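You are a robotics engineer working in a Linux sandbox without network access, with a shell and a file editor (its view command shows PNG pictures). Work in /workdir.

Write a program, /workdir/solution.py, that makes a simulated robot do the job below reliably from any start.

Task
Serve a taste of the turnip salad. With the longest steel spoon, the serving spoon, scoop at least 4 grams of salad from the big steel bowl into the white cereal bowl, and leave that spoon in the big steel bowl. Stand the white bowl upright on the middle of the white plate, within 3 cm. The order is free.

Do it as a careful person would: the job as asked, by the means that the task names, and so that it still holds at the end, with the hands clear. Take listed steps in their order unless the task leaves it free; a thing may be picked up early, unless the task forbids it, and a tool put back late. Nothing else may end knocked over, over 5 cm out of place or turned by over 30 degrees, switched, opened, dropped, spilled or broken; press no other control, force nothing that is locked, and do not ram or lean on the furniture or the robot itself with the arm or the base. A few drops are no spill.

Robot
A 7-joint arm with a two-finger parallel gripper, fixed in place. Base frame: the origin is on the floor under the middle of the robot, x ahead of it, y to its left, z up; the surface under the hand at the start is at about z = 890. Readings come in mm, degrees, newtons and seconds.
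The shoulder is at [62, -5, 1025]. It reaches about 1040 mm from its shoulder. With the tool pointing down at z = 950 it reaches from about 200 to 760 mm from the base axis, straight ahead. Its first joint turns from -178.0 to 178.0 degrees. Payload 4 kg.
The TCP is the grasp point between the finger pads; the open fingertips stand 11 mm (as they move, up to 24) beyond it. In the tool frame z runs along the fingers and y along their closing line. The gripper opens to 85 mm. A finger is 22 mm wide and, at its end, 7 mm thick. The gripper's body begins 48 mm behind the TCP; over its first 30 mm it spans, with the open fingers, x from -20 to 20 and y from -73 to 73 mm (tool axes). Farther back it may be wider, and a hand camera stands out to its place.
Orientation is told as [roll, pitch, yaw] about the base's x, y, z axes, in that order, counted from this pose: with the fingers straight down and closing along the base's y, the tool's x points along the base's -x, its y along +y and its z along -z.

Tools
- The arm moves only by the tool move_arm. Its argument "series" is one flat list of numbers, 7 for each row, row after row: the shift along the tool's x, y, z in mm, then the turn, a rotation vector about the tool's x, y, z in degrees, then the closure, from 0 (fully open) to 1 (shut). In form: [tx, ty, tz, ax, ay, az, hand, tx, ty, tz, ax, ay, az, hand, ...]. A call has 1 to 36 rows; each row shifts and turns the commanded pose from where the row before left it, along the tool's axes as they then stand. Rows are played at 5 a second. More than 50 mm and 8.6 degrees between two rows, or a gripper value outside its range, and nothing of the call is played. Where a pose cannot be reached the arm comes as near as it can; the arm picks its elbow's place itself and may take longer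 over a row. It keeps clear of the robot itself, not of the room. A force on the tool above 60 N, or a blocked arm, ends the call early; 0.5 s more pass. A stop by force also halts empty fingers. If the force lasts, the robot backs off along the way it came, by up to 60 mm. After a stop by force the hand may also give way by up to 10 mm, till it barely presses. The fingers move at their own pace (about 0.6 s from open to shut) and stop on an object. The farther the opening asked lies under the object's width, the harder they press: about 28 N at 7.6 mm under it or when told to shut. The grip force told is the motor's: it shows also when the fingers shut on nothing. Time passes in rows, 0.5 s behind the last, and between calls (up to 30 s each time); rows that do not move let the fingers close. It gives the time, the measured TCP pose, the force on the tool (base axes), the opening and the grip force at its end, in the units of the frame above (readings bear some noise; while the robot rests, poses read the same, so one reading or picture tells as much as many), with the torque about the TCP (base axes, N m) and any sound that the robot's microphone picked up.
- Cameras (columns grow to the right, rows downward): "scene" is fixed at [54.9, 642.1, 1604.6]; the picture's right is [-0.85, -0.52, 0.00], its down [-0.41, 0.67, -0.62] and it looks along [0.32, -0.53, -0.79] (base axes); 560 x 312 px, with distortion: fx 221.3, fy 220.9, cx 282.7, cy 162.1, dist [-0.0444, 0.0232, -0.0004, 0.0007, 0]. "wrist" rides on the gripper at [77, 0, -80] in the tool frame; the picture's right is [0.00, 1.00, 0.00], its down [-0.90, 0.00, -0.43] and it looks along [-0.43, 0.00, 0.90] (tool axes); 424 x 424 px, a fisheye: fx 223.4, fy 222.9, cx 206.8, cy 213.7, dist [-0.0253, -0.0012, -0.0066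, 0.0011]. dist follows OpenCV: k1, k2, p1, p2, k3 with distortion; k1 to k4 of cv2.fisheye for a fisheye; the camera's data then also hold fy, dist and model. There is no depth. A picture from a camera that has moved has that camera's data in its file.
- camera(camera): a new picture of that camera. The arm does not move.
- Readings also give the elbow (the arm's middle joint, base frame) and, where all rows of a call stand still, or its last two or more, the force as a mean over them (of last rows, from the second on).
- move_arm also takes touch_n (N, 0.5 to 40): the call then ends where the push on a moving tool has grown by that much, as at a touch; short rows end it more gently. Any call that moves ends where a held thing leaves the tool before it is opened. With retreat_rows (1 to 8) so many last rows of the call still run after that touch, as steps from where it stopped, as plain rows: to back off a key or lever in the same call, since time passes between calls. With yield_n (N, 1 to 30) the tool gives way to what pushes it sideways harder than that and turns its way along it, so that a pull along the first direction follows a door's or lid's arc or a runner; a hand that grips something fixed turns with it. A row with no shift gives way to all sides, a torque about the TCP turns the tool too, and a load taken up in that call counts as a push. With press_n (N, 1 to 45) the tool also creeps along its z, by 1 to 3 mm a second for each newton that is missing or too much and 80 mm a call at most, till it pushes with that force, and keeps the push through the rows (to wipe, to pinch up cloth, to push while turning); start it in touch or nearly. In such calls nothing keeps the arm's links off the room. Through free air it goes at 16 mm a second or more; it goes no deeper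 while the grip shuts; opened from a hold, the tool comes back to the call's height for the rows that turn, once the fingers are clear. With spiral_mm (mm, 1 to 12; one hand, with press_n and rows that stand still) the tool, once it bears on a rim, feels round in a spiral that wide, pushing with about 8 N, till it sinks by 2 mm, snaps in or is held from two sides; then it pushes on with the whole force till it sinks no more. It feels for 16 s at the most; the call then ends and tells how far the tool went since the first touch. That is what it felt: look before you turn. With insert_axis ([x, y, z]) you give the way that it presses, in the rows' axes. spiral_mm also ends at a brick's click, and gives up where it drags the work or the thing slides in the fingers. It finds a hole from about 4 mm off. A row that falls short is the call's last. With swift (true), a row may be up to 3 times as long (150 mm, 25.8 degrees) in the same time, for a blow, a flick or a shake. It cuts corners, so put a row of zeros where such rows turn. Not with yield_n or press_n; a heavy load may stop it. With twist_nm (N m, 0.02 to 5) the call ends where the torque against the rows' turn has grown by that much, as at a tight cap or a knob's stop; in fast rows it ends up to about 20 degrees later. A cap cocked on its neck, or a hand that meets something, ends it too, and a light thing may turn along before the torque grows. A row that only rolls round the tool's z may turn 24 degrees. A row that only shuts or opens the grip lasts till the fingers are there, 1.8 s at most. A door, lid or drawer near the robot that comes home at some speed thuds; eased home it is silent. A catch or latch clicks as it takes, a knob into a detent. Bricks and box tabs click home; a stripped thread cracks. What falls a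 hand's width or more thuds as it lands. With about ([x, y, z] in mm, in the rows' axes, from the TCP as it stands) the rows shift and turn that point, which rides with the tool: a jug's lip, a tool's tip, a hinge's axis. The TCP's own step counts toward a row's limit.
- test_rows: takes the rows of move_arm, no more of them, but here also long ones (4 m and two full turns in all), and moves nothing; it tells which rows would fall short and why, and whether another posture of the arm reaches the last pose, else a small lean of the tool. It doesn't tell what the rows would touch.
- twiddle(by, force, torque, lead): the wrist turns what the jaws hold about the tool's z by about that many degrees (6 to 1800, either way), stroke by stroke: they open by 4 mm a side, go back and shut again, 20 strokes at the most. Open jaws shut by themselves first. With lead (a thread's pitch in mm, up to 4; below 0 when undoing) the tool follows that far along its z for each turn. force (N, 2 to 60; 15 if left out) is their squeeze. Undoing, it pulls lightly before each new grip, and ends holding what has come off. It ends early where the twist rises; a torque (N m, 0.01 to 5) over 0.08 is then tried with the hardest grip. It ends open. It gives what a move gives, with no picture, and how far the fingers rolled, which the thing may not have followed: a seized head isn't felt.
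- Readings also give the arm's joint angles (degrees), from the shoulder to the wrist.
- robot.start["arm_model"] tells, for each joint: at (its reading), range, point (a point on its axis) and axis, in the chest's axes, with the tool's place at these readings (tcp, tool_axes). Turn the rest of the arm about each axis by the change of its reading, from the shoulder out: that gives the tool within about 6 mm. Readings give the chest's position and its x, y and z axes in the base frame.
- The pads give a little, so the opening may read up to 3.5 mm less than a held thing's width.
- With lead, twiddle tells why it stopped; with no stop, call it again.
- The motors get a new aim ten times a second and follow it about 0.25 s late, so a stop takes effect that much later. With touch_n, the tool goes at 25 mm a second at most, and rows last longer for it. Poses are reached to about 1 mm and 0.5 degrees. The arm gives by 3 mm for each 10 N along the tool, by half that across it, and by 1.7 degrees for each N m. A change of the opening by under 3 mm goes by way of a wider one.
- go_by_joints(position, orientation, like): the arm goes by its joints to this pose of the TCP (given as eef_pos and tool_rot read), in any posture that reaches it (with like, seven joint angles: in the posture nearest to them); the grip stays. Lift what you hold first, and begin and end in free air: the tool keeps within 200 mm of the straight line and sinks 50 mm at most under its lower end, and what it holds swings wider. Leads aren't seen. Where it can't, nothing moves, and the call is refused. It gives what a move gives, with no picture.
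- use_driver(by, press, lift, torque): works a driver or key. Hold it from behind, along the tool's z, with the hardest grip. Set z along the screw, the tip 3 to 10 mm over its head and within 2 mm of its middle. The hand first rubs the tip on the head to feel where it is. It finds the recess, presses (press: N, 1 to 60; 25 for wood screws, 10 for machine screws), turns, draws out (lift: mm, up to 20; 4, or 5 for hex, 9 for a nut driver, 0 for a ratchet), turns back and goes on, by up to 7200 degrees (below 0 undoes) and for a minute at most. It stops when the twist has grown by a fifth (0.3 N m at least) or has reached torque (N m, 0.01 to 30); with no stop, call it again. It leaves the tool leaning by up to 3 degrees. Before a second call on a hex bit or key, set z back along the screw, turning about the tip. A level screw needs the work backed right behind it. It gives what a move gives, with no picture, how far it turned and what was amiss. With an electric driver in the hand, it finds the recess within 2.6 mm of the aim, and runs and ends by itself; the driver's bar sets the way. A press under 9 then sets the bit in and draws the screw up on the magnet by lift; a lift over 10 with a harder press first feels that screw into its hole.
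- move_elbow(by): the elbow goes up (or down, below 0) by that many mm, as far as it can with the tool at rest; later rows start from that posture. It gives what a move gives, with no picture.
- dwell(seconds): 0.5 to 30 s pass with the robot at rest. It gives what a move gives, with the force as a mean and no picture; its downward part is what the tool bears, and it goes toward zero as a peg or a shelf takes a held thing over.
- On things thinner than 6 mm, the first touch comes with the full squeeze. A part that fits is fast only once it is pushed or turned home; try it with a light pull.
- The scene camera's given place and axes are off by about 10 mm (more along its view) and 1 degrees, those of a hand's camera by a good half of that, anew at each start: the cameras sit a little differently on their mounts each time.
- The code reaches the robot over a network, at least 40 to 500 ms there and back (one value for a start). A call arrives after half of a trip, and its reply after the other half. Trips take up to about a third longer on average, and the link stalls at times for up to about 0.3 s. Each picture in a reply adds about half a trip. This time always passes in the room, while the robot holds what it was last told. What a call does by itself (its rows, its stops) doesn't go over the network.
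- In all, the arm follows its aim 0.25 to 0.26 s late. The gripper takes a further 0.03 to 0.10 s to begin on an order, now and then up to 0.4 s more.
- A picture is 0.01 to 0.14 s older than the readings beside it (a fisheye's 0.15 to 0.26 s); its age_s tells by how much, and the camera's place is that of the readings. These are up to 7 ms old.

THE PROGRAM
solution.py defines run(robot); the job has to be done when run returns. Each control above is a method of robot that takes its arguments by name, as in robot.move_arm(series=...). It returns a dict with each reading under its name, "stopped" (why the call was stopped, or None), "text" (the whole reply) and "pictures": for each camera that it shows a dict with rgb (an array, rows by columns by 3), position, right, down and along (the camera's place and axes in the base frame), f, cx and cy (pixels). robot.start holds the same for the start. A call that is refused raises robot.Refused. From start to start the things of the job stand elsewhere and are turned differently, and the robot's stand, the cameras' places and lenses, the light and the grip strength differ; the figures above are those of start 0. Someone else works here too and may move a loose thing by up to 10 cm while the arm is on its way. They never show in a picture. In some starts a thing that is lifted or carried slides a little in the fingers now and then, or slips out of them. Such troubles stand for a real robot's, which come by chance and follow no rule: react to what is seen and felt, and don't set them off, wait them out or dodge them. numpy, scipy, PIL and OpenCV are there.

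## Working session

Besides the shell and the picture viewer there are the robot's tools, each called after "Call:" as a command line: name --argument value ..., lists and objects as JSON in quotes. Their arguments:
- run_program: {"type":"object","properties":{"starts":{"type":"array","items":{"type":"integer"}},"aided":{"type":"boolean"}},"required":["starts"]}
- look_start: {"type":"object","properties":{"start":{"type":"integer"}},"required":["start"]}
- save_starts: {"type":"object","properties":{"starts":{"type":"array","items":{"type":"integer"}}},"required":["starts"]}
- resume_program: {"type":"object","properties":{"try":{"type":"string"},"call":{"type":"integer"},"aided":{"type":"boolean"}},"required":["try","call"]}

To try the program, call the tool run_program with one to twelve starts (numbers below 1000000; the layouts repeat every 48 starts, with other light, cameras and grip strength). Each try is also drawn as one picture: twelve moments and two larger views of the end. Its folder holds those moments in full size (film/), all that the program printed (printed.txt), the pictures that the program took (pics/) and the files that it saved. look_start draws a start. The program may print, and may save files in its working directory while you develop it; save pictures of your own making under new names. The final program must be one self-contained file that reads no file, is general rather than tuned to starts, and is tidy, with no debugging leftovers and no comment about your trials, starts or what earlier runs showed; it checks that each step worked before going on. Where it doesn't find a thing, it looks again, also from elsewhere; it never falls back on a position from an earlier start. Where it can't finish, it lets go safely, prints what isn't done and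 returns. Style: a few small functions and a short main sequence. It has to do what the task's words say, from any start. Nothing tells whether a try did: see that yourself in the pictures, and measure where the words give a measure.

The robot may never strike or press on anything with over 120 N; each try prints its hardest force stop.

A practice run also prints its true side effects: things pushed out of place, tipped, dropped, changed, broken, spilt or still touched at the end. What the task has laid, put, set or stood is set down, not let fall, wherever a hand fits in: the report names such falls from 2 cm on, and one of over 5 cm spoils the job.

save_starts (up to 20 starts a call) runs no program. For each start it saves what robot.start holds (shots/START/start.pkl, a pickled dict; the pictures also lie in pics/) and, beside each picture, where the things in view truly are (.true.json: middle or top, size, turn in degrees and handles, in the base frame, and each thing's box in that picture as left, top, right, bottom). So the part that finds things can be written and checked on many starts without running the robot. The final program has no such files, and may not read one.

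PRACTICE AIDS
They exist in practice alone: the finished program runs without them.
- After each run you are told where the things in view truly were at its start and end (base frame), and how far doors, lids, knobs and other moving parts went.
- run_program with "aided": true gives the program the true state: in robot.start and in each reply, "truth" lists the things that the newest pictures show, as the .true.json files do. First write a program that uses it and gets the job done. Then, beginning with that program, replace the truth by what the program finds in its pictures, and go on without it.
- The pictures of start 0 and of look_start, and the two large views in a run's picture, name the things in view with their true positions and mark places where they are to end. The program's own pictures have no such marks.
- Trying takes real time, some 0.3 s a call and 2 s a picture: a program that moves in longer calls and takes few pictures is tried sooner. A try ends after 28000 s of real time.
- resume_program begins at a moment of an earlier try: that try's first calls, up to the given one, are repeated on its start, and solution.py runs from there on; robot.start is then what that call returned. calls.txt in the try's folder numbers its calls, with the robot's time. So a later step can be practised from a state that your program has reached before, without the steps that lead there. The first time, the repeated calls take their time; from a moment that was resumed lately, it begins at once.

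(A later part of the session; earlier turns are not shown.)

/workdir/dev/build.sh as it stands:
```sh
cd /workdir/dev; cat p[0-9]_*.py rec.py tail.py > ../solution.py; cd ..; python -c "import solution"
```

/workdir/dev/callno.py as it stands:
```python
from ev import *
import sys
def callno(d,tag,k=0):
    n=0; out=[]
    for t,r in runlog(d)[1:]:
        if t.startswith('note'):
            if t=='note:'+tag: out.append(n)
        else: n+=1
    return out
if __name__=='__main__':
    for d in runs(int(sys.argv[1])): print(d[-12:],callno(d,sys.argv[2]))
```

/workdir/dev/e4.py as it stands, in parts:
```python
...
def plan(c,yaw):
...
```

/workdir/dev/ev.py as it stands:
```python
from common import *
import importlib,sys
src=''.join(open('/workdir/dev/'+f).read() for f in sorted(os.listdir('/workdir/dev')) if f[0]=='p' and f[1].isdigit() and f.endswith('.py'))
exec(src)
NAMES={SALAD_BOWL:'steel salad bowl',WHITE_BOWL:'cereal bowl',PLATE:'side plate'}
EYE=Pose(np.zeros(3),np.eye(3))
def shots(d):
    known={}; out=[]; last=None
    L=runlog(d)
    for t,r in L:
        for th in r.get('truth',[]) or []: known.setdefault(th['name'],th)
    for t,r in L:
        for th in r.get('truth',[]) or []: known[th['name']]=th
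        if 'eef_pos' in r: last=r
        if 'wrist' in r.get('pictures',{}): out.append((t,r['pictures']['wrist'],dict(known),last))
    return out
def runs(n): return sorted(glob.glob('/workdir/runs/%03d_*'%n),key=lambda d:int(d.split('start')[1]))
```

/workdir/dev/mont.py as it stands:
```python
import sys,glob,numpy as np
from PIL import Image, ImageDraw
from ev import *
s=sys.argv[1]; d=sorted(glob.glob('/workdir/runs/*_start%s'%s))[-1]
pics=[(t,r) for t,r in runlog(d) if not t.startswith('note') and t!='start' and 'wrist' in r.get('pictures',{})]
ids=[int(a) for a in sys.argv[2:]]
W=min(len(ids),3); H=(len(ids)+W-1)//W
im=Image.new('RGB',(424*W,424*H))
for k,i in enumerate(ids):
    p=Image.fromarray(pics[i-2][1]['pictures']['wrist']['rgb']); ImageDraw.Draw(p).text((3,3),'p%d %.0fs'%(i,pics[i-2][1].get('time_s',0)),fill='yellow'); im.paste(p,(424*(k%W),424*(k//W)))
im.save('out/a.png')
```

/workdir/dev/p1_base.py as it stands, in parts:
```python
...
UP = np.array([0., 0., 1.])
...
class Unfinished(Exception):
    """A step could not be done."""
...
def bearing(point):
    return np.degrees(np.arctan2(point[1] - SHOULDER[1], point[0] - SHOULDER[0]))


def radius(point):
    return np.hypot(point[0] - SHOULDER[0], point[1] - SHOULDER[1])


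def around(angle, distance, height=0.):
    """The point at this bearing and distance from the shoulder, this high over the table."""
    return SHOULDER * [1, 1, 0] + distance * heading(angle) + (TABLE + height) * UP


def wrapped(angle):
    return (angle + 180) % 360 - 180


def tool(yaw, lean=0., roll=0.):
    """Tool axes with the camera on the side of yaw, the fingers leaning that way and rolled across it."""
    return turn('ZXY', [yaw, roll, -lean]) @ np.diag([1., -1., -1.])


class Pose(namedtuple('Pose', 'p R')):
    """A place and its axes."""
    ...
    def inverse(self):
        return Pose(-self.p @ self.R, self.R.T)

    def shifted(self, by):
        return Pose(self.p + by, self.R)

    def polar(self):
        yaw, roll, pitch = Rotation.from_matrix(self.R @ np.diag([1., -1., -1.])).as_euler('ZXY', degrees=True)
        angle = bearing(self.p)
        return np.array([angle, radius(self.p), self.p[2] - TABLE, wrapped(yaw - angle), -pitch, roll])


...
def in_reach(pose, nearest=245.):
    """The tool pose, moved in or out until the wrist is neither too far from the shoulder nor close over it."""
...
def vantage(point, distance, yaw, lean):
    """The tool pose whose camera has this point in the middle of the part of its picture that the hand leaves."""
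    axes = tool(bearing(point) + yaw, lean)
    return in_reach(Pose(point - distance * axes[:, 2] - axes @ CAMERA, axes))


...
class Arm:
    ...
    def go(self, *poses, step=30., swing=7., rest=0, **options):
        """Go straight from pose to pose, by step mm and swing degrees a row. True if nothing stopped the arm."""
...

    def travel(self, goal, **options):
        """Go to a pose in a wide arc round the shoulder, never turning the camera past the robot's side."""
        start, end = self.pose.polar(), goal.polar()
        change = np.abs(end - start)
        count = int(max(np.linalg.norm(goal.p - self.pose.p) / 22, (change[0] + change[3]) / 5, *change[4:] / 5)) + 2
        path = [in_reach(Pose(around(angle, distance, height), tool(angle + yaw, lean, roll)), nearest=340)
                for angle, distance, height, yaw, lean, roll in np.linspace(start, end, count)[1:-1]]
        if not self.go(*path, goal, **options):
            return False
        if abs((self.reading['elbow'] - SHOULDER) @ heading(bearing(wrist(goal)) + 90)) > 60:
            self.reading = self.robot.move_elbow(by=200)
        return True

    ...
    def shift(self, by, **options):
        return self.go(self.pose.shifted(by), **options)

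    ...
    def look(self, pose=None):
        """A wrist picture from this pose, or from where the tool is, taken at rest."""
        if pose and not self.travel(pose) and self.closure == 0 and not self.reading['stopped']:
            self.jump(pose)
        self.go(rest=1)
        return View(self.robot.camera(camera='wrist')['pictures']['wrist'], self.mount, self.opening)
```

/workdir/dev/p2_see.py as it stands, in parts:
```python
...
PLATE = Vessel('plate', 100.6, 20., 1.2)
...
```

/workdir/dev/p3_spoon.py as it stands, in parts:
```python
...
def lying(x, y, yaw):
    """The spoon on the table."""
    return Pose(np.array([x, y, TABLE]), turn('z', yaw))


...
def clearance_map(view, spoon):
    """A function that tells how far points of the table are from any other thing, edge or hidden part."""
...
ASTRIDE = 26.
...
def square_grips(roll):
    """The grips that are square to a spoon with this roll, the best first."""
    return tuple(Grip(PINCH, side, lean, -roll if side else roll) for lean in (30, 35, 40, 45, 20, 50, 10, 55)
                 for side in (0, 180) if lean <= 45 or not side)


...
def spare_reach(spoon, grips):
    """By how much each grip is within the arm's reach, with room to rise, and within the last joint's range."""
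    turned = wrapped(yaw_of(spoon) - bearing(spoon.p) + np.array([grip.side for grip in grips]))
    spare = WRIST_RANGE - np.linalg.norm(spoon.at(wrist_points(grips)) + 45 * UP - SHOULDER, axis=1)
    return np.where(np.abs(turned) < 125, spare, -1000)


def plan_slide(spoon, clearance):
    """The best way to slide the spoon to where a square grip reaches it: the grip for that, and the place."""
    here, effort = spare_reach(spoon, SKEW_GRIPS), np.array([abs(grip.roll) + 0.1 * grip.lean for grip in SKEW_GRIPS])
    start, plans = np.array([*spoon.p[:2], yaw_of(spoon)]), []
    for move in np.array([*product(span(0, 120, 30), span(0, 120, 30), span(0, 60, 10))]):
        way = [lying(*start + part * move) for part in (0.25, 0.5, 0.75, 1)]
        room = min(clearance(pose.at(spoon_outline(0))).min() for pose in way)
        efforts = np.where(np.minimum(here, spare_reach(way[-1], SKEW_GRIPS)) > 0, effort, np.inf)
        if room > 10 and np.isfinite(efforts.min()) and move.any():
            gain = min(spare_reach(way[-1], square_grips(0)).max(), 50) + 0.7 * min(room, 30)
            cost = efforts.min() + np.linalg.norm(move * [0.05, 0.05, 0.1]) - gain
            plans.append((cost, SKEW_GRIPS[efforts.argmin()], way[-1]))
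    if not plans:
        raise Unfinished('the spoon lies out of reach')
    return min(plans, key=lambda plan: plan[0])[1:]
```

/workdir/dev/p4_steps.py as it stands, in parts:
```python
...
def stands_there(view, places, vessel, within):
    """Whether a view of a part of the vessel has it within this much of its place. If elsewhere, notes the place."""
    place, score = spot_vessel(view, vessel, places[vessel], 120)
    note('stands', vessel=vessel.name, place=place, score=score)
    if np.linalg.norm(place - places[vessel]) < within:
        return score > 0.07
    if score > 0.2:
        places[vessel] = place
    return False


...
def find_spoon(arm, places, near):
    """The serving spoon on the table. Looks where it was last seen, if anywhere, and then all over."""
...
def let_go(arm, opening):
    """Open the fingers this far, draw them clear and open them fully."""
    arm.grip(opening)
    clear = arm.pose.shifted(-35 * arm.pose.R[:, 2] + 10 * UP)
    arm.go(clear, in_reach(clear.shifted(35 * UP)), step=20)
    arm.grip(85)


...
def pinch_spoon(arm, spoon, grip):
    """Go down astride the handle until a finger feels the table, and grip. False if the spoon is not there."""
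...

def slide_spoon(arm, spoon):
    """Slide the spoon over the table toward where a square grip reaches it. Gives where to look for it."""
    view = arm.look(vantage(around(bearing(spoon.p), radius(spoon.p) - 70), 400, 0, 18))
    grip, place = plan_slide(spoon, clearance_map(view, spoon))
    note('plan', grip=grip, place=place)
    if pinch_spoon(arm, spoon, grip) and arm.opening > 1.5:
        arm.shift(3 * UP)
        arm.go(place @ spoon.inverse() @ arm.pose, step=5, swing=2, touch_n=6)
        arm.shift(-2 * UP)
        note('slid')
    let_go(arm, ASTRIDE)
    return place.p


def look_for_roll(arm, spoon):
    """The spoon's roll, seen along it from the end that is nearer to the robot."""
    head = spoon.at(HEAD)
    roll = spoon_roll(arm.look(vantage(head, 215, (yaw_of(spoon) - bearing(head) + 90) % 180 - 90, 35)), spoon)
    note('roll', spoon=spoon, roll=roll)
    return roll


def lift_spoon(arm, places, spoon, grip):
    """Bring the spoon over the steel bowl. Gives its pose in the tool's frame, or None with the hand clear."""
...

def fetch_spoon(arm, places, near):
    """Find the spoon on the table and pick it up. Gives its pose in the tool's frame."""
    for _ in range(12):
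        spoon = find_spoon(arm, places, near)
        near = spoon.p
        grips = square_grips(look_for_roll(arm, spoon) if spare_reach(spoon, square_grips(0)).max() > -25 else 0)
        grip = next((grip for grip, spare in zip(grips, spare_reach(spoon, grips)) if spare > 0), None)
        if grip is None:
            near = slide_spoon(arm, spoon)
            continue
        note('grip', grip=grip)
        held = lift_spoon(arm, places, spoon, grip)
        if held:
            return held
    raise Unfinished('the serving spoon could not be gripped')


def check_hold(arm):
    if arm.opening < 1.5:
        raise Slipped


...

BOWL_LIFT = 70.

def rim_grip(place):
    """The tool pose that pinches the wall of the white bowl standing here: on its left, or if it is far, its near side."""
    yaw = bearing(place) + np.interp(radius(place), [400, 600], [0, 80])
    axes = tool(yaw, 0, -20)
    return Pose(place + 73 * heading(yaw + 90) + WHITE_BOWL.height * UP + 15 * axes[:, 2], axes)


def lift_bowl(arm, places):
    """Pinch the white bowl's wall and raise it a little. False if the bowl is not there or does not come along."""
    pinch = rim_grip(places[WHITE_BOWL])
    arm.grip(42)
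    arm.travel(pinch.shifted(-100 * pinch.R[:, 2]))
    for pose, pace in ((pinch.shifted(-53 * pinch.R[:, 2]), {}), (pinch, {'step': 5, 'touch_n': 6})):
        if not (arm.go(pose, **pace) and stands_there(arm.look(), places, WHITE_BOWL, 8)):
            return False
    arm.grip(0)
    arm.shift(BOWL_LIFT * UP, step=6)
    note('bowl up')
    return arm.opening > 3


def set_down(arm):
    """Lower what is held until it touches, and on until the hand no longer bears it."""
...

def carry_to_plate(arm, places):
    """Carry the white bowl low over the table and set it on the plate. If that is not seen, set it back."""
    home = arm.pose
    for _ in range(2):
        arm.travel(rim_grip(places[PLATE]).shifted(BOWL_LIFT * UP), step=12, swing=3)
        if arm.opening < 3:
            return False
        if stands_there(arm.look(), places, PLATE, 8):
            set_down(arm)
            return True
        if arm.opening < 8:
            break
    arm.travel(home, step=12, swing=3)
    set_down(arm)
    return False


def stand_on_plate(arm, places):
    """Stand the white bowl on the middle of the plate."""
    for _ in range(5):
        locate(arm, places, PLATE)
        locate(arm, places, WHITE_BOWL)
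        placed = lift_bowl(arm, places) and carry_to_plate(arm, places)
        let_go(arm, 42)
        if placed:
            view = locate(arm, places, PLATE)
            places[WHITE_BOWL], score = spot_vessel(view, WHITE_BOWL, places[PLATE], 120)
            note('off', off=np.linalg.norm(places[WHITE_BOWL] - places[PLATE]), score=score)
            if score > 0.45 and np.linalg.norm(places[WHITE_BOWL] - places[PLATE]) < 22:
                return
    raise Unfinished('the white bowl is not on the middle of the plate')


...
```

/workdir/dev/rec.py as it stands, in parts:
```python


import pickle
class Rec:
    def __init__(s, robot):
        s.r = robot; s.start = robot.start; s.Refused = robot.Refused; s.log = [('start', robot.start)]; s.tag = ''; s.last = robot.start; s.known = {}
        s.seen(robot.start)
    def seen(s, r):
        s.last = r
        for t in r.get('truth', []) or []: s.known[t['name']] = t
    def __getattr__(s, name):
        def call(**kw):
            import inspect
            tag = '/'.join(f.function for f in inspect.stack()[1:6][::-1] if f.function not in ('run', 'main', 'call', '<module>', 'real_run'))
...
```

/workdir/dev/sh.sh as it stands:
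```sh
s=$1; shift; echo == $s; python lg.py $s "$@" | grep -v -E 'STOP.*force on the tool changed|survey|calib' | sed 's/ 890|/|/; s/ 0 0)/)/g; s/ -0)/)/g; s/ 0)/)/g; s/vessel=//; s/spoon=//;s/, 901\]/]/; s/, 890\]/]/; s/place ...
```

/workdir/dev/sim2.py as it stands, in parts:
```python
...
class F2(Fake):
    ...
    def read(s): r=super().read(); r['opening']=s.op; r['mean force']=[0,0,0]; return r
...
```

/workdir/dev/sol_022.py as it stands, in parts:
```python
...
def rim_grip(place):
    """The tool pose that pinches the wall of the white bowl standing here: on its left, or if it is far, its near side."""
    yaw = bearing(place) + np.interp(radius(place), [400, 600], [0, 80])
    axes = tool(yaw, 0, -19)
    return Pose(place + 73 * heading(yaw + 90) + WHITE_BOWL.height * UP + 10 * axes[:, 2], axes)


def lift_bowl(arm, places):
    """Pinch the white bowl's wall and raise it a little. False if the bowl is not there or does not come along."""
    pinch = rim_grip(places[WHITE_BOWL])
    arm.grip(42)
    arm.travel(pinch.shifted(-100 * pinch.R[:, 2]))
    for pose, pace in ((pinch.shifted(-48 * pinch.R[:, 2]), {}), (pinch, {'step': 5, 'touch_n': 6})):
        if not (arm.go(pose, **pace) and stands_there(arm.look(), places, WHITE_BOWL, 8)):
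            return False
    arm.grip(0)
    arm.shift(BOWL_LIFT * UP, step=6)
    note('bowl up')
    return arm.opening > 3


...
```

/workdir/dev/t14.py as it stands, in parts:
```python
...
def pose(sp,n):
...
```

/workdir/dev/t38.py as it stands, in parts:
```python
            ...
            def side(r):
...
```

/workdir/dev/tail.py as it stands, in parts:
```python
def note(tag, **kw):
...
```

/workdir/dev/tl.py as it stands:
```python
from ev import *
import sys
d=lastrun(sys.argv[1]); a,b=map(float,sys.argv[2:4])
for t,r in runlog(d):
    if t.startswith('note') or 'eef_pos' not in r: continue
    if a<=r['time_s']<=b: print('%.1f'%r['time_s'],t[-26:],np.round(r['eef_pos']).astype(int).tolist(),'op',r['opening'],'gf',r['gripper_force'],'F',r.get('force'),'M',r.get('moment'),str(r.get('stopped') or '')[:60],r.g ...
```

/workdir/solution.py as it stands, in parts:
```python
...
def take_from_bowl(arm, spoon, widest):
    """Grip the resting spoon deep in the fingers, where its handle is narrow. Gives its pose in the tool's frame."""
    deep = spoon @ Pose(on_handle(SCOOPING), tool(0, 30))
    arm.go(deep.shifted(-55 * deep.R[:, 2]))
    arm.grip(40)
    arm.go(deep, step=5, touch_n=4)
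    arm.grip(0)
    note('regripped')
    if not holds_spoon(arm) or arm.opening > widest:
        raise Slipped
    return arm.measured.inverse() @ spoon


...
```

```bash
cd /workdir/dev; cat > ed.py <<'E'
def edit(f,pairs):
    s=open(f).read()
    for a,b in pairs:
        if isinstance(a,tuple): i=s.index(a[0]); a=s[i:s.index(a[1],i)]
        assert s.count(a)==1,(f,a[:60],s.count(a)); s=s.replace(a,b)
    open(f,'w').write(s)
E
python - <<'E'
from ed import edit
edit('p1_base.py',[(('    def travel(self','        if abs((self.reading'),'''    def arc(self, goal):
        """Poses that lead to the goal in a wide arc round the shoulder, never turning the camera past the robot."""
        start, end = self.pose.polar(), goal.polar()
        change = np.abs(end - start)
        count = int(max(np.linalg.norm(goal.p - self.pose.p) / 22, (change[0] + change[3]) / 5, *change[4:] / 5)) + 2
        return [in_reach(Pose(around(angle, distance, height), tool(angle + yaw, lean, roll)), nearest=340)
                for angle, distance, height, yaw, lean, roll in np.linspace(start, end, count)[1:-1]] + [goal]

    def travel(self, goal, **options):
        """Go to a pose along such an arc, and raise the elbow again if it has sunk to one side."""
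        if not self.go(*self.arc(goal), **options):
            return False
''')])
edit('p4_steps.py',[
("return score > 0.07","return score > 0.03"),
("BOWL_LIFT = 70.","BOWL_LIFT = 60."),
("axes = tool(yaw, 0, -20)","axes = tool(yaw, 0, -19)"),
("WHITE_BOWL.height * UP + 15 * axes[:, 2]","WHITE_BOWL.height * UP + 10 * axes[:, 2]"),
("pinch.shifted(-53 * pinch.R[:, 2])","pinch.shifted(-48 * pinch.R[:, 2])"),
("    return arm.opening > 3\n","    return arm.opening > 1.5\n"),
(('def carry_to_plate','def stand_on_plate'),'''def holds_bowl(arm):
    """Whether the bowl hangs level: as it slides down the fingers close, and as it tilts they are pried apart."""
    return 9 < arm.opening < 14


def carry_to_plate(arm, places):
    """Carry the white bowl over in short stretches and set it on the plate. If it sags, or that is gone, set it back."""
    home = arm.pose
    for _ in range(2):
        path = arm.arc(rim_grip(places[PLATE]).shifted(BOWL_LIFT * UP))
        while path and holds_bowl(arm) and arm.go(*path[:2], step=12, swing=3):
            del path[:2]
        note('carried', left=len(path))
        if path or not holds_bowl(arm):
            break
        if stands_there(arm.look(), places, PLATE, 8):
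            set_down(arm)
            return True
    if arm.opening > 1.5:
        arm.shift(25 * UP, step=8)
        arm.go(*arm.arc(home.shifted(25 * UP)), step=12, swing=3)
        set_down(arm)
    return False


'''),
])
E
sh build.sh; python sim2.py | tail -4; grep -n -A10 'def set_down' p4_steps.py
```

```text
7 -130 25 88 118 107 148 1675 3 fetch_spoon/slide_spoon/let_go
41 -124 54 90 126 109 161 1610 1 fetch_spoon/look_for_roll/travel
1 -116 54 94 125 107 158 1601 2 fetch_spoon/look_for_roll/travel
max [ 140   69  102  128  120  161 1783    3] median [  76   25   88  117  107  145 1573    1] mast [37 42 43 61 69 74] J3 128
385:def set_down(arm):
386-    """Lower what is held until it touches, and on until the hand no longer bears it."""
387-    arm.shift((TABLE + 20 - arm.pose.p[2]) * UP, step=3, touch_n=3)
388-    for _ in range(8):
389-        load = arm.load()
390-        note('down', load=load, z=arm.measured.p[2])
391-        if load < 0.6:
392-            break
393-        arm.shift(-1.2 * UP)
394-
395-
```

```bash
cd /workdir/dev; python - <<'E'
from ed import edit
edit('p4_steps.py',[('''        while path and holds_bowl(arm) and arm.go(*path[:2], step=12, swing=3):
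            del path[:2]
''','''        while path and holds_bowl(arm):
            arm.go(*path[:2], step=12, swing=3)
            del path[:2]
'''),("        if path or not holds_bowl(arm):","        if not holds_bowl(arm):")])
E
sh build.sh; grep -n "opening" sim2.py sim.py | cut -c1-200
```

```text
sim2.py:7:    def read(s): r=super().read(); r['opening']=s.op; r['mean force']=[0,0,0]; return r
sim.py:23:        return dict(eef_pos=T.p,tool_rot=Rotation.from_matrix(T.R@TOOL_DOWN).as_euler('xyz',degrees=True),elbow=p[3],stopped=None,opening=85)
```

```bash
cd /workdir/dev; grep -n "s.op" sim2.py | cut -c1-220; sed -i 's/s\.op=9 /s.op=9.3 /; s/9 if /9.3 if /; s/,9)/,9.3)/; s/(9,/(9.3,/' sim2.py; python sim2.py | tail -3
```

```text
6:    def __init__(s,q): s.op=85; s.tags=[]; super().__init__(q)
7:    def read(s): r=super().read(); r['opening']=s.op; r['mean force']=[0,0,0]; return r
9:        c=series[-1]; s.op=9 if c==1 else 85*(1-c); n=len(s.hist); r=super().move_arm(series)
13 -125 25 79 116 107 148 1147 1 stand_on_plate/let_go/grip
41 -124 54 90 126 109 161 1115 1 fetch_spoon/look_for_roll/travel
max [ 140   69  102  128  120  161 1272    3] median [  85   25   88  117  107  145 1082    1] mast [38 43 61 69 71 74] J3 128
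```

Call:
run_program --starts '[260,296,315,265,288,279,138,108,118,222,226,102]' --aided true

```text
start 260: the program ran to its end; ended at 406 s after 214 calls; force stops 0; side effects: none; picture: runs/024_start260/film.png
truly, at the start (base frame, mm): serving spoon middle [670.0, 480.0, 901.0], turned 98.0 degrees; steel salad bowl middle [368.0, 78.0, 953.0], turned 90.0 degrees; cereal bowl middle [248.0, 315.0, 924.0], turned 120.0 degrees; side plate middle [290.0, 590.0, 900.0], turned 90.0 degrees; measuring tablespoon middle [532.0, 263.0, 900.0], turned 38.0 degrees; black spatula middle [628.0, 158.0, 896.0], turned 6.0 degrees; small glass prep bowl middle [549.0, 361.0, 913.0], turned 170.0 degrees; measuring teaspoon middle [659.0, 248.0, 897.0], turned 15.0 degrees
truly, at the end (base frame, mm): serving spoon middle [355.0, 131.0, 988.0], turned -75.0 degrees; steel salad bowl middle [368.0, 78.0, 953.0], turned 90.0 degrees; cereal bowl middle [293.0, 595.0, 930.0], turned -151.0 degrees; side plate middle [290.0, 590.0, 900.0], turned 90.0 degrees; small glass prep bowl middle [453.0, 470.0, 913.0], turned 90.0 degrees; small glass prep bowl middle [464.0, 573.0, 913.0], turned 130.0 degrees; small glass prep bowl middle [549.0, 361.0, 913.0], turned 170.0 degrees; measuring tablespoon middle [532.0, 263.0, 900.0], turned 38.0 degrees
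truly, parts that move: processor spindle turns from 0 (shut) to 360 (open) degrees: 0 at the start, 0 to 0 on the way, 0 at the end

start 296: the program ran to its end; ended at 339 s after 188 calls; force stops 0; side effects: none; picture: runs/024_start296/film.png
truly, at the start (base frame, mm): serving spoon middle [661.0, 548.0, 901.0], turned -60.0 degrees; steel salad bowl middle [368.0, 28.0, 953.0], turned 90.0 degrees; cereal bowl middle [320.0, 270.0, 924.0], turned 90.0 degrees; side plate middle [251.0, 496.0, 900.0], turned -91.0 degrees; small glass prep bowl middle [453.0, 420.0, 913.0], turned 90.0 degrees
truly, at the end (base frame, mm): serving spoon middle [362.0, 86.0, 991.0], turned -86.0 degrees; steel salad bowl middle [368.0, 28.0, 953.0], turned 90.0 degrees; cereal bowl middle [252.0, 497.0, 930.0], turned 166.0 degrees; side plate middle [251.0, 496.0, 900.0], turned -91.0 degrees; small glass prep bowl middle [453.0, 420.0, 913.0], turned 90.0 degrees; small glass prep bowl middle [464.0, 523.0, 913.0], turned 130.0 degrees; small glass prep bowl middle [549.0, 311.0, 913.0], turned 170.0 degrees; measuring tablespoon middle [532.0, 213.0, 900.0], turned 38.0 degrees

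start 315: the program ran to its end; ended at 342 s after 191 calls; force stops 0; side effects: none; picture: runs/024_start315/film.png
truly, at the start (base frame, mm): serving spoon middle [767.0, 506.0, 901.0], turned -157.0 degrees; steel salad bowl middle [368.0, 28.0, 953.0], turned 90.0 degrees; cereal bowl middle [320.0, 270.0, 924.0], turned 90.0 degrees; side plate middle [263.0, 490.0, 900.0], turned 82.0 degrees; small glass prep bowl middle [453.0, 420.0, 913.0], turned 90.0 degrees; measuring tablespoon middle [532.0, 213.0, 900.0], turned 38.0 degrees; small glass prep bowl middle [464.0, 523.0, 913.0], turned 130.0 degrees; small glass prep bowl middle [549.0, 311.0, 913.0], turned 170.0 degrees
truly, at the end (base frame, mm): serving spoon middle [363.0, 84.0, 976.0], turned -84.0 degrees; steel salad bowl middle [368.0, 28.0, 953.0], turned 90.0 degrees; cereal bowl middle [267.0, 492.0, 930.0], turned 155.0 degrees; side plate middle [263.0, 490.0, 900.0], turned 82.0 degrees; small glass prep bowl middle [453.0, 420.0, 913.0], turned 90.0 degrees; small glass prep bowl middle [464.0, 523.0, 913.0], turned 130.0 degrees; small glass prep bowl middle [549.0, 311.0, 913.0], turned 170.0 degrees; measuring tablespoon middle [532.0, 213.0, 900.0], turned 38.0 degrees
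truly, parts that move: processor spindle turns from 0 (shut) to 360 (open) degrees: 0 at the start, 0 to 0 on the way, 0 at the end

start 265: the program ran to its end; ended at 506 s after 292 calls; force stops 0; side effects: none; picture: runs/024_start265/film.png
truly, at the start (base frame, mm): serving spoon middle [796.0, 512.0, 901.0], turned -171.0 degrees; steel salad bowl middle [368.0, 28.0, 953.0], turned 90.0 degrees; cereal bowl middle [288.0, 276.0, 924.0], turned 97.0 degrees; side plate middle [290.0, 540.0, 900.0], turned 90.0 degrees; measuring tablespoon middle [532.0, 213.0, 900.0], turned 38.0 degrees; small glass prep bowl middle [549.0, 311.0, 913.0], turned 170.0 degrees; small glass prep bowl middle [453.0, 420.0, 913.0], turned 90.0 degrees; measuring teaspoon middle [659.0, 198.0, 897.0], turned 15.0 degrees; small glass prep bowl middle [464.0, 523.0, 913.0], turned 130.0 degrees
truly, at the end (base frame, mm): serving spoon middle [364.0, 77.0, 983.0], turned -83.0 degrees; steel salad bowl middle [368.0, 28.0, 953.0], turned 90.0 degrees; cereal bowl middle [294.0, 545.0, 930.0], turned -169.0 degrees; side plate middle [290.0, 540.0, 900.0], turned 90.0 degrees; small glass prep bowl middle [453.0, 420.0, 913.0], turned 90.0 degrees; small glass prep bowl middle [464.0, 523.0, 913.0], turned 130.0 degrees; small glass prep bowl middle [549.0, 311.0, 913.0], turned 170.0 degrees; measuring tablespoon middle [532.0, 213.0, 900.0], turned 38.0 degrees
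truly, parts that move: processor spindle turns from 0 (shut) to 360 (open) degrees: 0 at the start, 0 to 0 on the way, 0 at the end

start 288: the program ran to its end; ended at 347 s after 212 calls; force stops 0; side effects: none; picture: runs/024_start288/film.png
truly, at the start (base frame, mm): serving spoon middle [720.0, 430.0, 901.0], turned 98.0 degrees; steel salad bowl middle [403.0, -6.0, 953.0], turned 177.0 degrees; cereal bowl middle [358.0, 236.0, 924.0], turned 58.0 degrees; side plate middle [315.0, 513.0, 900.0], turned 105.0 degrees
truly, at the end (base frame, mm): steel salad bowl middle [403.0, -6.0, 953.0], turned 177.0 degrees; cereal bowl middle [314.0, 514.0, 930.0], turned 154.0 degrees; side plate middle [315.0, 513.0, 900.0], turned 105.0 degrees; small glass prep bowl middle [503.0, 420.0, 913.0], turned 90.0 degrees; small glass prep bowl middle [514.0, 523.0, 913.0], turned 130.0 degrees; small glass prep bowl middle [599.0, 311.0, 913.0], turned 170.0 degrees; measuring tablespoon middle [582.0, 213.0, 900.0], turned 38.0 degrees

start 279: the program ran to its end; ended at 298 s after 149 calls; force stops 0; side effects: none; picture: runs/024_start279/film.png
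truly, at the start (base frame, mm): serving spoon middle [702.0, 394.0, 901.0], turned 96.0 degrees; steel salad bowl middle [346.0, -110.0, 953.0], turned -92.0 degrees; cereal bowl middle [265.0, 246.0, 924.0], turned -117.0 degrees; side plate middle [281.0, 546.0, 900.0], turned -90.0 degrees; measuring tablespoon middle [532.0, 163.0, 900.0], turned 38.0 degrees
truly, at the end (base frame, mm): serving spoon middle [363.0, -58.0, 988.0], turned -111.0 degrees; steel salad bowl middle [346.0, -110.0, 953.0], turned -92.0 degrees; cereal bowl middle [284.0, 547.0, 930.0], turned -20.0 degrees; side plate middle [281.0, 546.0, 900.0], turned -90.0 degrees; small glass prep bowl middle [464.0, 473.0, 913.0], turned 130.0 degrees; small glass prep bowl middle [453.0, 370.0, 913.0], turned 90.0 degrees; small glass prep bowl middle [549.0, 261.0, 913.0], turned 170.0 degrees
truly, parts that move: processor spindle turns from 0 (shut) to 360 (open) degrees: 0 at the start, 0 to 0 on the way, 0 at the end

start 138: the program ran to its end; ended at 709 s after 405 calls; force stops 0; side effects: serving spoon was dropped, not set down; picture: runs/024_start138/film.png
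truly, at the start (base frame, mm): serving spoon middle [485.0, 668.0, 901.0], turned -85.0 degrees; steel salad bowl middle [523.0, -3.0, 953.0], turned 135.0 degrees; cereal bowl middle [330.0, 127.0, 924.0], turned -29.0 degrees; side plate middle [100.0, 252.0, 900.0], turned -48.0 degrees; small glass prep bowl middle [306.0, 334.0, 913.0], turned 135.0 degrees; small glass prep bowl middle [241.0, 415.0, 913.0], turned 175.0 degrees; small glass prep bowl middle [451.0, 325.0, 913.0], turned -145.0 degrees; measuring tablespoon middle [509.0, 244.0, 900.0], turned 83.0 degrees
truly, at the end (base frame, mm): serving spoon middle [648.0, 292.0, 904.0], turned -65.0 degrees; steel salad bowl middle [523.0, -3.0, 953.0], turned 135.0 degrees; cereal bowl middle [102.0, 251.0, 930.0], turned 26.0 degrees; side plate middle [100.0, 252.0, 900.0], turned -48.0 degrees; small glass prep bowl middle [241.0, 415.0, 913.0], turned 175.0 degrees; small glass prep bowl middle [306.0, 334.0, 913.0], turned 135.0 degrees
Serving the salad is not done: the spoon lies out of reach.

start 108: the program ran to its end; ended at 372 s after 195 calls; force stops 0; side effects: none; picture: runs/024_start108/film.png
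truly, at the start (base frame, mm): serving spoon middle [720.0, 430.0, 901.0], turned 98.0 degrees; steel salad bowl middle [418.0, 28.0, 953.0], turned 90.0 degrees; cereal bowl middle [353.0, 248.0, 924.0], turned -3.0 degrees; side plate middle [318.0, 625.0, 900.0], turned 180.0 degrees
truly, at the end (base frame, mm): serving spoon middle [415.0, 81.0, 986.0], turned -85.0 degrees; steel salad bowl middle [418.0, 28.0, 953.0], turned 90.0 degrees; cereal bowl middle [319.0, 630.0, 930.0], turned 108.0 degrees; side plate middle [318.0, 625.0, 900.0], turned 180.0 degrees; small glass prep bowl middle [514.0, 523.0, 913.0], turned 130.0 degrees; small glass prep bowl middle [503.0, 420.0, 913.0], turned 90.0 degrees; small glass prep bowl middle [599.0, 311.0, 913.0], turned 170.0 degrees

start 118: the program ran to its end; ended at 304 s after 170 calls; force stops 0; side effects: none; picture: runs/024_start118/film.png
truly, at the start (base frame, mm): serving spoon middle [527.0, 569.0, 901.0], turned 52.0 degrees; steel salad bowl middle [594.0, -3.0, 953.0], turned 135.0 degrees; cereal bowl middle [389.0, 134.0, 924.0], turned 135.0 degrees; side plate middle [97.0, 359.0, 900.0], turned -129.0 degrees; measuring tablespoon middle [579.0, 244.0, 900.0], turned 83.0 degrees; small glass prep bowl middle [377.0, 334.0, 913.0], turned 135.0 degrees
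truly, at the end (base frame, mm): serving spoon middle [595.0, 49.0, 987.0], turned -90.0 degrees; steel salad bowl middle [594.0, -3.0, 953.0], turned 135.0 degrees; cereal bowl middle [100.0, 359.0, 930.0], turned -163.0 degrees; side plate middle [97.0, 359.0, 900.0], turned -129.0 degrees; small glass prep bowl middle [312.0, 415.0, 913.0], turned 175.0 degrees; small glass prep bowl middle [377.0, 334.0, 913.0], turned 135.0 degrees

start 222: the program ran to its end; ended at 283 s after 149 calls; force stops 0; side effects: none; picture: runs/024_start222/film.png
truly, at the start (base frame, mm): serving spoon middle [794.0, 450.0, 901.0], turned 176.0 degrees; steel salad bowl middle [368.0, -22.0, 953.0], turned 90.0 degrees; cereal bowl middle [286.0, 225.0, 924.0], turned -30.0 degrees; side plate middle [256.0, 464.0, 900.0], turned -83.0 degrees; small glass prep bowl middle [453.0, 370.0, 913.0], turned 90.0 degrees
truly, at the end (base frame, mm): serving spoon middle [372.0, 35.0, 983.0], turned -93.0 degrees; steel salad bowl middle [367.0, -26.0, 953.0], turned 90.0 degrees; cereal bowl middle [259.0, 465.0, 930.0], turned 36.0 degrees; side plate middle [256.0, 464.0, 900.0], turned -83.0 degrees; small glass prep bowl middle [453.0, 370.0, 913.0], turned 90.0 degrees; small glass prep bowl middle [464.0, 473.0, 913.0], turned 130.0 degrees; small glass prep bowl middle [549.0, 261.0, 913.0], turned 170.0 degrees; measuring tablespoon middle [532.0, 163.0, 900.0], turned 38.0 degrees

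start 226: the program ran to its end; ended at 304 s after 138 calls; force stops 0; side effects: none; picture: runs/024_start226/film.png
truly, at the start (base frame, mm): serving spoon middle [670.0, 380.0, 901.0], turned 98.0 degrees; steel salad bowl middle [368.0, -22.0, 953.0], turned 90.0 degrees; cereal bowl middle [279.0, 208.0, 924.0], turned -5.0 degrees; side plate middle [290.0, 490.0, 900.0], turned 90.0 degrees; small glass prep bowl middle [549.0, 261.0, 913.0], turned 170.0 degrees; measuring tablespoon middle [532.0, 163.0, 900.0], turned 38.0 degrees; small glass prep bowl middle [453.0, 370.0, 913.0], turned 90.0 degrees; small glass prep bowl middle [464.0, 473.0, 913.0], turned 130.0 degrees; measuring teaspoon middle [659.0, 148.0, 897.0], turned 15.0 degrees; black spatula middle [628.0, 58.0, 896.0], turned 6.0 degrees
truly, at the end (base frame, mm): serving spoon middle [371.0, 33.0, 991.0], turned -93.0 degrees; steel salad bowl middle [368.0, -22.0, 953.0], turned 90.0 degrees; cereal bowl middle [293.0, 490.0, 930.0], turned 74.0 degrees; side plate middle [290.0, 490.0, 900.0], turned 90.0 degrees; small glass prep bowl middle [453.0, 370.0, 913.0], turned 90.0 degrees; small glass prep bowl middle [464.0, 473.0, 913.0], turned 130.0 degrees; small glass prep bowl middle [549.0, 261.0, 913.0], turned 170.0 degrees; measuring tablespoon middle [532.0, 163.0, 900.0], turned 38.0 degrees

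start 102: the program ran to its end; ended at 340 s after 168 calls; force stops 0; side effects: none; picture: runs/024_start102/film.png
truly, at the start (base frame, mm): serving spoon middle [669.0, 565.0, 901.0], turned -75.0 degrees; steel salad bowl middle [302.0, -6.0, 953.0], turned -140.0 degrees; cereal bowl middle [246.0, 330.0, 924.0], turned 177.0 degrees; side plate middle [260.0, 636.0, 900.0], turned 75.0 degrees; measuring tablespoon middle [532.0, 263.0, 900.0], turned 38.0 degrees; small glass prep bowl middle [549.0, 361.0, 913.0], turned 170.0 degrees; small glass prep bowl middle [453.0, 470.0, 913.0], turned 90.0 degrees; black spatula middle [628.0, 158.0, 896.0], turned 6.0 degrees; measuring teaspoon middle [659.0, 248.0, 897.0], turned 15.0 degrees
truly, at the end (base frame, mm): steel salad bowl middle [302.0, -6.0, 953.0], turned -140.0 degrees; cereal bowl middle [262.0, 638.0, 930.0], turned -90.0 degrees; side plate middle [260.0, 636.0, 900.0], turned 75.0 degrees; small glass prep bowl middle [453.0, 470.0, 913.0], turned 90.0 degrees; small glass prep bowl middle [464.0, 573.0, 913.0], turned 130.0 degrees; small glass prep bowl middle [549.0, 361.0, 913.0], turned 170.0 degrees
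```

```bash
cd /workdir/dev; cp ../solution.py sol_024.py; sh sh.sh 138 spoon grip up SLIP plan slid resting area roll | grep -v -E 'STOP.*None|still' | cut -c1-100 | head -70; for s in 260 296 315 265 288 279 108 118 222 226 102; do echo "$s $(python lg.py $s area SLIP carried off up regripped| grep -v STOP | sed 's/^[0-9]*s p[0-9]* //; s/area area=\([0-9]*\).*/A\1/; s/off off=\([0-9]*\).*/off\1/; s/carried left=/c/; s/ *op /:/; s/regripped/re/; s/bowl up/bu/' | tr -d ' ' | tr '\n' ' ')"; done
```

```text
== 138
59s p11 spoon (484 666|-84) 0.83 true [485,668] y-85 t0
64s p12 roll (484 666|-84) roll=0 true [485,668] y-85 t0
64s p12 grip grip=(-10.0,180,30,) 
80s p14 gripped op 11.9 
 84s STOP serve/fetch_spoon/lift_spoon/go stopped in row 8: the held thing left the tool; th [] [477
84s p14 up op 0.0 
95s p16 spoon (482 672|-83) 0.83 true [483,674] y-84 t0
101s p17 roll (482 672|-83) roll=0 true [483,674] y-84 t0
101s p17 grip grip=(-10.0,180,30,) 
117s p19 gripped op 11.7 
122s p19 up op 11.7 
 126s STOP lift_spoon/hold_over_bowl/look/travel/go stopped in row 19: the held thing left the tool;
127s p20 SLIPPED op 0.0 
145s p22 resting (495 44 975|-77 30) 0.20 true [648,292,904] y-65 t14
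173s p27 spoon (649 291|-64) 0.49 true [648,292,904] y-65 t14
179s p28 roll (649 291|-64) roll=-14 true [648,292,904] y-65 t14
185s p29 plan grip=(25.0,0,0,) (649 291|-74) 
212s p32 spoon (649 290|-64) 0.49 true [648,292,904] y-65 t14
219s p33 roll (649 290|-64) roll=-14 true [648,292,904] y-65 t14
225s p34 plan grip=(25.0,0,0,) (649 290|-74) 
252s p37 spoon (649 291|-64) 0.47 true [648,292,904] y-65 t14
258s p38 roll (649 291|-64) roll=-14 true [648,292,904] y-65 t14
264s p39 plan grip=(25.0,0,0,) (649 291|-74) 
291s p42 spoon (649 291|-64) 0.49 true [648,292,904] y-65 t14
297s p43 roll (649 291|-64) roll=-14 true [648,292,904] y-65 t14
303s p44 plan grip=(25.0,0,0,) (649 291|-74) 
333s p48 spoon (649 291|-64) 0.48 true [648,292,904] y-65 t14
339s p49 roll (649 291|-64) roll=-14 true [648,292,904] y-65 t14
345s p50 plan grip=(25.0,0,0,) (649 291|-74) 
374s p53 spoon (649 290|-64) 0.51 true [648,292,904] y-65 t14
380s p54 roll (649 290|-64) roll=-14 true [648,292,904] y-65 t14
386s p55 plan grip=(25.0,0,0,) (649 290|-74) 
414s p58 spoon (649 291|-64) 0.49 true [648,292,904] y-65 t14
420s p59 roll (649 291|-64) roll=-14 true [648,292,904] y-65 t14
426s p60 plan grip=(25.0,0,0,) (649 291|-74) 
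453s p63 spoon (648 291|-64) 0.48 true [648,292,904] y-65 t14
459s p64 roll (648 291|-64) roll=-14 true [648,292,904] y-65 t14
465s p65 plan grip=(25.0,0,0,) (648 291|-74) 
492s p68 spoon (649 291|-64) 0.50 true [648,292,904] y-65 t14
501s p69 roll (649 291|-64) roll=-14 true [648,292,904] y-65 t14
507s p70 plan grip=(25.0,0,0,) (649 291|-74) 
536s p73 spoon (649 291|-64) 0.50 true [648,292,904] y-65 t14
542s p74 roll (649 291|-64) roll=-14 true [648,292,904] y-65 t14
548s p75 plan grip=(25.0,0,0,) (649 291|-74) 
578s p79 spoon (649 290|-64) 0.50 true [648,292,904] y-65 t14
584s p80 roll (649 290|-64) roll=-14 true [648,292,904] y-65 t14
590s p81 plan grip=(25.0,0,0,) (649 290|-74) 
626s p87 spoon (649 291|-64) 0.49 true [648,292,904] y-65 t14
633s p88 roll (649 291|-64) roll=-14 true [648,292,904] y-65 t14
674s p93 bowl up op 11.5 
260 up:11.0 re:9.3 A2981 bu:20.5 c18:20.5 bu:10.4 c0:10.4 off6 
296 up:11.4 re:8.7 A2247 bu:11.3 c0:11.3 off4 
315 up:10.8 re:9.4 A3324 bu:11.7 c13:22.6 bu:12.3 c0:12.3 off7 
265 up:0.0 up:0.1 up:11.8 re:9.0 A545 re:9.0 A3384 bu:12.2 c0:12.2 off7 
288 up:0.0 up:11.7 re:8.8 A3190 bu:10.6 c0:10.6 off2 
279 up:11.3 re:9.2 A3188 bu:12.0 c0:11.7 off5 
108 up:11.0 re:8.8 A2726 bu:10.6 c0:10.3 off6 
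118 up:0.2 up:11.6 re:9.7 A3218 bu:12.1 c0:12.1 off8 
222 up:10.8 re:9.1 A3811 bu:11.8 c0:11.8 off3 
226 up:11.2 re:9.3 A2217 bu:12.1 c0:12.1 off3 
102 up:10.9 re:9.6 A1892 bu:11.9 c0:11.2 off5 
```

```bash
cd /workdir/dev; sh sh.sh 138 | sed -n '/p29 plan/,/p34 plan/p'; python tl.py 138 185 200 | cut -c1-190; python mont.py 138 27 28 29 30; python - <<'E'
from ev import *
s=lying(649,291,-64); g=square_grips(-14); print(np.round(spare_reach(s,g)),[ (a.side,a.lean) for a in g], wrapped(-64-bearing(s.p)))
E
```

```text
185s p29 plan grip=(25.0,0,0,) (649 291|-74) 
196s p30 still (648 291|-64) off=1.16 0.72 op 26.1 true [648,292,904] y-65 t14
212s p32 spoon (649 290|-64) 0.49 true [648,292,904] y-65 t14
219s p33 roll (649 290|-64) roll=-14 true [648,292,904] y-65 t14
225s p34 plan grip=(25.0,0,0,) (649 290|-74) 
185.0 _spoon/slide_spoon/look/go [433, 183, 1170] op 85.3 gf 0.0 F [-0.7, -0.5, -0.2] M [0.0, 0.04, -0.04]  
190.2 poon/pinch_spoon/travel/go [659, 272, 987] op 85.3 gf 0.3 F [0.4, 0.0, -0.2] M [-0.05, -0.03, 0.02]  
192.0 _spoon/pinch_spoon/grip/go [659, 273, 988] op 26.1 gf 0.2 F [-0.3, -0.1, 0.5] M [0.01, -0.02, 0.01]  
194.7 slide_spoon/pinch_spoon/go [660, 273, 940] op 26.1 gf 0.1 F [0.3, -0.4, 0.5] M [-0.02, -0.02, -0.02]  
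195.5 _spoon/still_there/look/go [660, 273, 941] op 26.1 gf 0.1 F [0.5, 0.4, -0.1] M [0.01, -0.01, 0.01]  
198.3 slide_spoon/pinch_spoon/go [660, 273, 926] op 26.1 gf 0.1 F [-1.0, 0.0, 0.3] M [0.03, -0.01, -0.01] stopped in row 9: the force on the tool changed by as much a 
199.2 spoon/pinch_spoon/shift/go [660, 273, 928] op 26.1 gf 0.1 F [0.6, 0.7, -0.3] M [-0.04, -0.03, 0.02]  
[-52. -44. -51. -42. -50. -40. -49. -37. -53. -47. -47. -52. -50. -45.] [(0, 30), (180, 30), (0, 35), (180, 35), (0, 40), (180, 40), (0, 45), (180, 45), (0, 20), (180, 20), (0, 50), (0, 10), (180, 10), (0, 55)] -90.7599340293166
```

View /workdir/dev/out/a.png

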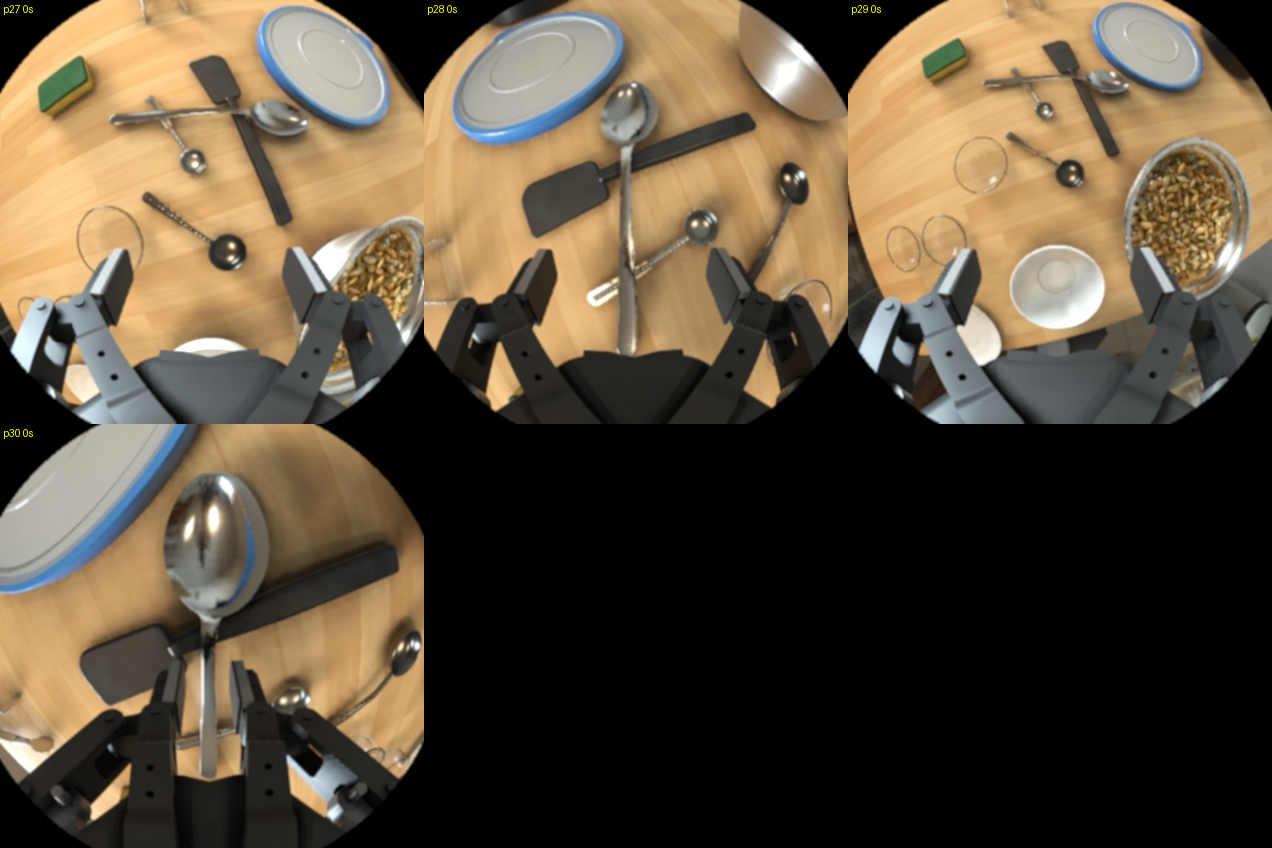

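```bash
cd /workdir/dev; python - <<'E'
from ed import edit
edit('p3_spoon.py',[
('''    """The best way to slide the spoon to where a square grip reaches it: the grip for that, and the place."""''',
 '''    """The best way to slide the spoon to where a square grip reaches it: the grip and the place, or two Nones."""'''),
('''    if not plans:
        raise Unfinished('the spoon lies out of reach')
    return min(plans, key=lambda plan: plan[0])[1:]''','''    return min(plans, key=lambda plan: plan[0])[1:] if plans else (None, None)''')])
edit('p4_steps.py',[
(('def slide_spoon','def look_for_roll'),'''def slide_spoon(arm, spoon):
    """Slide the spoon over the table toward where a square grip reaches it. Gives its new place, or None."""
    view = arm.look(vantage(around(bearing(spoon.p), radius(spoon.p) - 70), 400, 0, 18))
    grip, goal = plan_slide(spoon, clearance_map(view, spoon))
    note('plan', grip=grip, place=goal)
    if not grip:
        return None
    gripped = pinch_spoon(arm, spoon, grip) and arm.opening > 1.5
    if gripped:
        arm.shift(3 * UP)
        arm.go(goal @ spoon.inverse() @ arm.pose, step=5, swing=2, touch_n=6)
        arm.shift(-2 * UP)
        note('slid')
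    let_go(arm, ASTRIDE)
    return goal.p if gripped else None


'''),
(('def fetch_spoon','def check_hold'),'''def fetch_spoon(arm, places, near):
    """Find the spoon and pick it up, if need be after sliding it, or else a little askew. Gives its pose in the tool."""
    skew = 0
    for _ in range(12):
        spoon = find_spoon(arm, places, near)
        roll = look_for_roll(arm, spoon) if spare_reach(spoon, square_grips(0)).max() > -25 else 0
        grips = square_grips(roll) + square_grips(roll - skew) + square_grips(roll + skew)
        grip = next((grip for grip, spare in zip(grips, spare_reach(spoon, grips)) if spare > 0), None)
        note('grip', grip=grip)
        if grip:
            near, held = spoon.p, lift_spoon(arm, places, spoon, grip)
            if held:
                return held
        elif (near := slide_spoon(arm, spoon)) is None:
            near, skew = spoon.p, min(skew + 4, 12)
    raise Unfinished('the serving spoon could not be picked up')


''')])
E
sh build.sh; python sim2.py | tail -1; python - <<'E'
from ev import *
s=lying(649,291,-64)
for r in (-14,-10,-6,-2): print(r,np.round(spare_reach(s,square_grips(r)).max()))
E
python callno.py 138 2>&1 | head -5; grep -n -B1 -A1 'left the tool' /workdir/runs/024_start138/calls.txt | cut -c1-150 | head; sed -n 1,3p /workdir/runs/024_start138/calls.txt | cut -c1-200
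```

```text
max [ 140   69  102  128  120  161 1272    3] median [  85   25   88  117  107  145 1082    1] mast [38 43 61 69 71 74] J3 128
-14 -37.0
-10 -22.0
-6 -7.0
-2 11.0
1 6.9 s go_by_joints
2 7.8 s move_arm
3 8.6 s move_arm
```

```bash
awk '$2>124 && $2<135' /workdir/runs/024_start138/calls.txt
```

```text
73 126.5 s move_arm
74 127.4 s move_arm
75 127.5 s camera
76 129.2 s move_arm
77 131.9 s move_arm
78 133.5 s move_arm
```

Call:
resume_program --try "024_start138" --call 78 --aided true

```text
start 138: the program ran to its end; ended at 323 s after 103 calls; force stops 0; side effects: serving spoon was dropped, not set down; picture: runs/025_start138/film.png
truly, at the start (base frame, mm): serving spoon middle [485.0, 668.0, 901.0], turned -85.0 degrees; steel salad bowl middle [523.0, -3.0, 953.0], turned 135.0 degrees; cereal bowl middle [330.0, 127.0, 924.0], turned -29.0 degrees; side plate middle [100.0, 252.0, 900.0], turned -48.0 degrees; small glass prep bowl middle [306.0, 334.0, 913.0], turned 135.0 degrees; small glass prep bowl middle [241.0, 415.0, 913.0], turned 175.0 degrees; small glass prep bowl middle [451.0, 325.0, 913.0], turned -145.0 degrees; measuring tablespoon middle [509.0, 244.0, 900.0], turned 83.0 degrees
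truly, at the end (base frame, mm): serving spoon middle [520.0, -140.0, 993.0], turned -93.0 degrees; steel salad bowl middle [523.0, -3.0, 953.0], turned 135.0 degrees; cereal bowl middle [103.0, 250.0, 930.0], turned 26.0 degrees; side plate middle [100.0, 252.0, 900.0], turned -48.0 degrees; small glass prep bowl middle [241.0, 415.0, 913.0], turned 175.0 degrees; small glass prep bowl middle [306.0, 334.0, 913.0], turned 135.0 degrees
truly, parts that move: processor spindle turns from 0 (shut) to 360 (open) degrees: 0 at the start, 0 to 0 on the way, 0 at the end
Serving the salad is not done: the serving spoon is not to be found.
```

```bash
cd /workdir/dev; sh sh.sh 138 | cut -c1-110 | head -40; ls /workdir/runs/025_start138 /workdir/runs/025_start138/film
```

```text
== 138
177s p7 locate white bowl [331,128] 0.84 true [330,127]
202s p11 locate steel bowl [523,-4] 0.71 true [523,-3]
264s p21 locate plate [100,252] 0.87 true [100,252]
269s p22 locate white bowl [330,127] 0.86 true [330,127]
276s p23 stands white bowl [331,124] 0.48 op 42.1 true [330,127]
280s p24 stands white bowl [330,124] 0.29 op 42.1 true [330,127]
286s p24 bowl up op 11.8 
298s p24 carried left=0 op 11.8 
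299s p25 stands plate [100,253] 0.37 op 11.8 true [100,252]
306s p25 down load=3.37 z=953.20 op 11.8 
308s p25 down load=0.70 z=953.00 op 11.8 
311s p25 down load=-2.58 z=952.80 op 11.8 
 322s STOP on_plate/locate/look_down_on/look/travel None row 1 [26,239,1121]
323s p26 locate plate [99,252] 0.82 true [100,252]
323s p26 off off=6.43 0.78 
/workdir/runs/025_start138:
calls.txt
film
film.png
log.pkl
pics
printed.txt
solution.py

/workdir/runs/025_start138/film:
00_0s.png
01_18s.png
02_48s.png
03_64s.png
04_84s.png
05_100s.png
06_129s.png
07_162s.png
08_191s.png
09_223s.png
10_283s.png
11_323s.png
```

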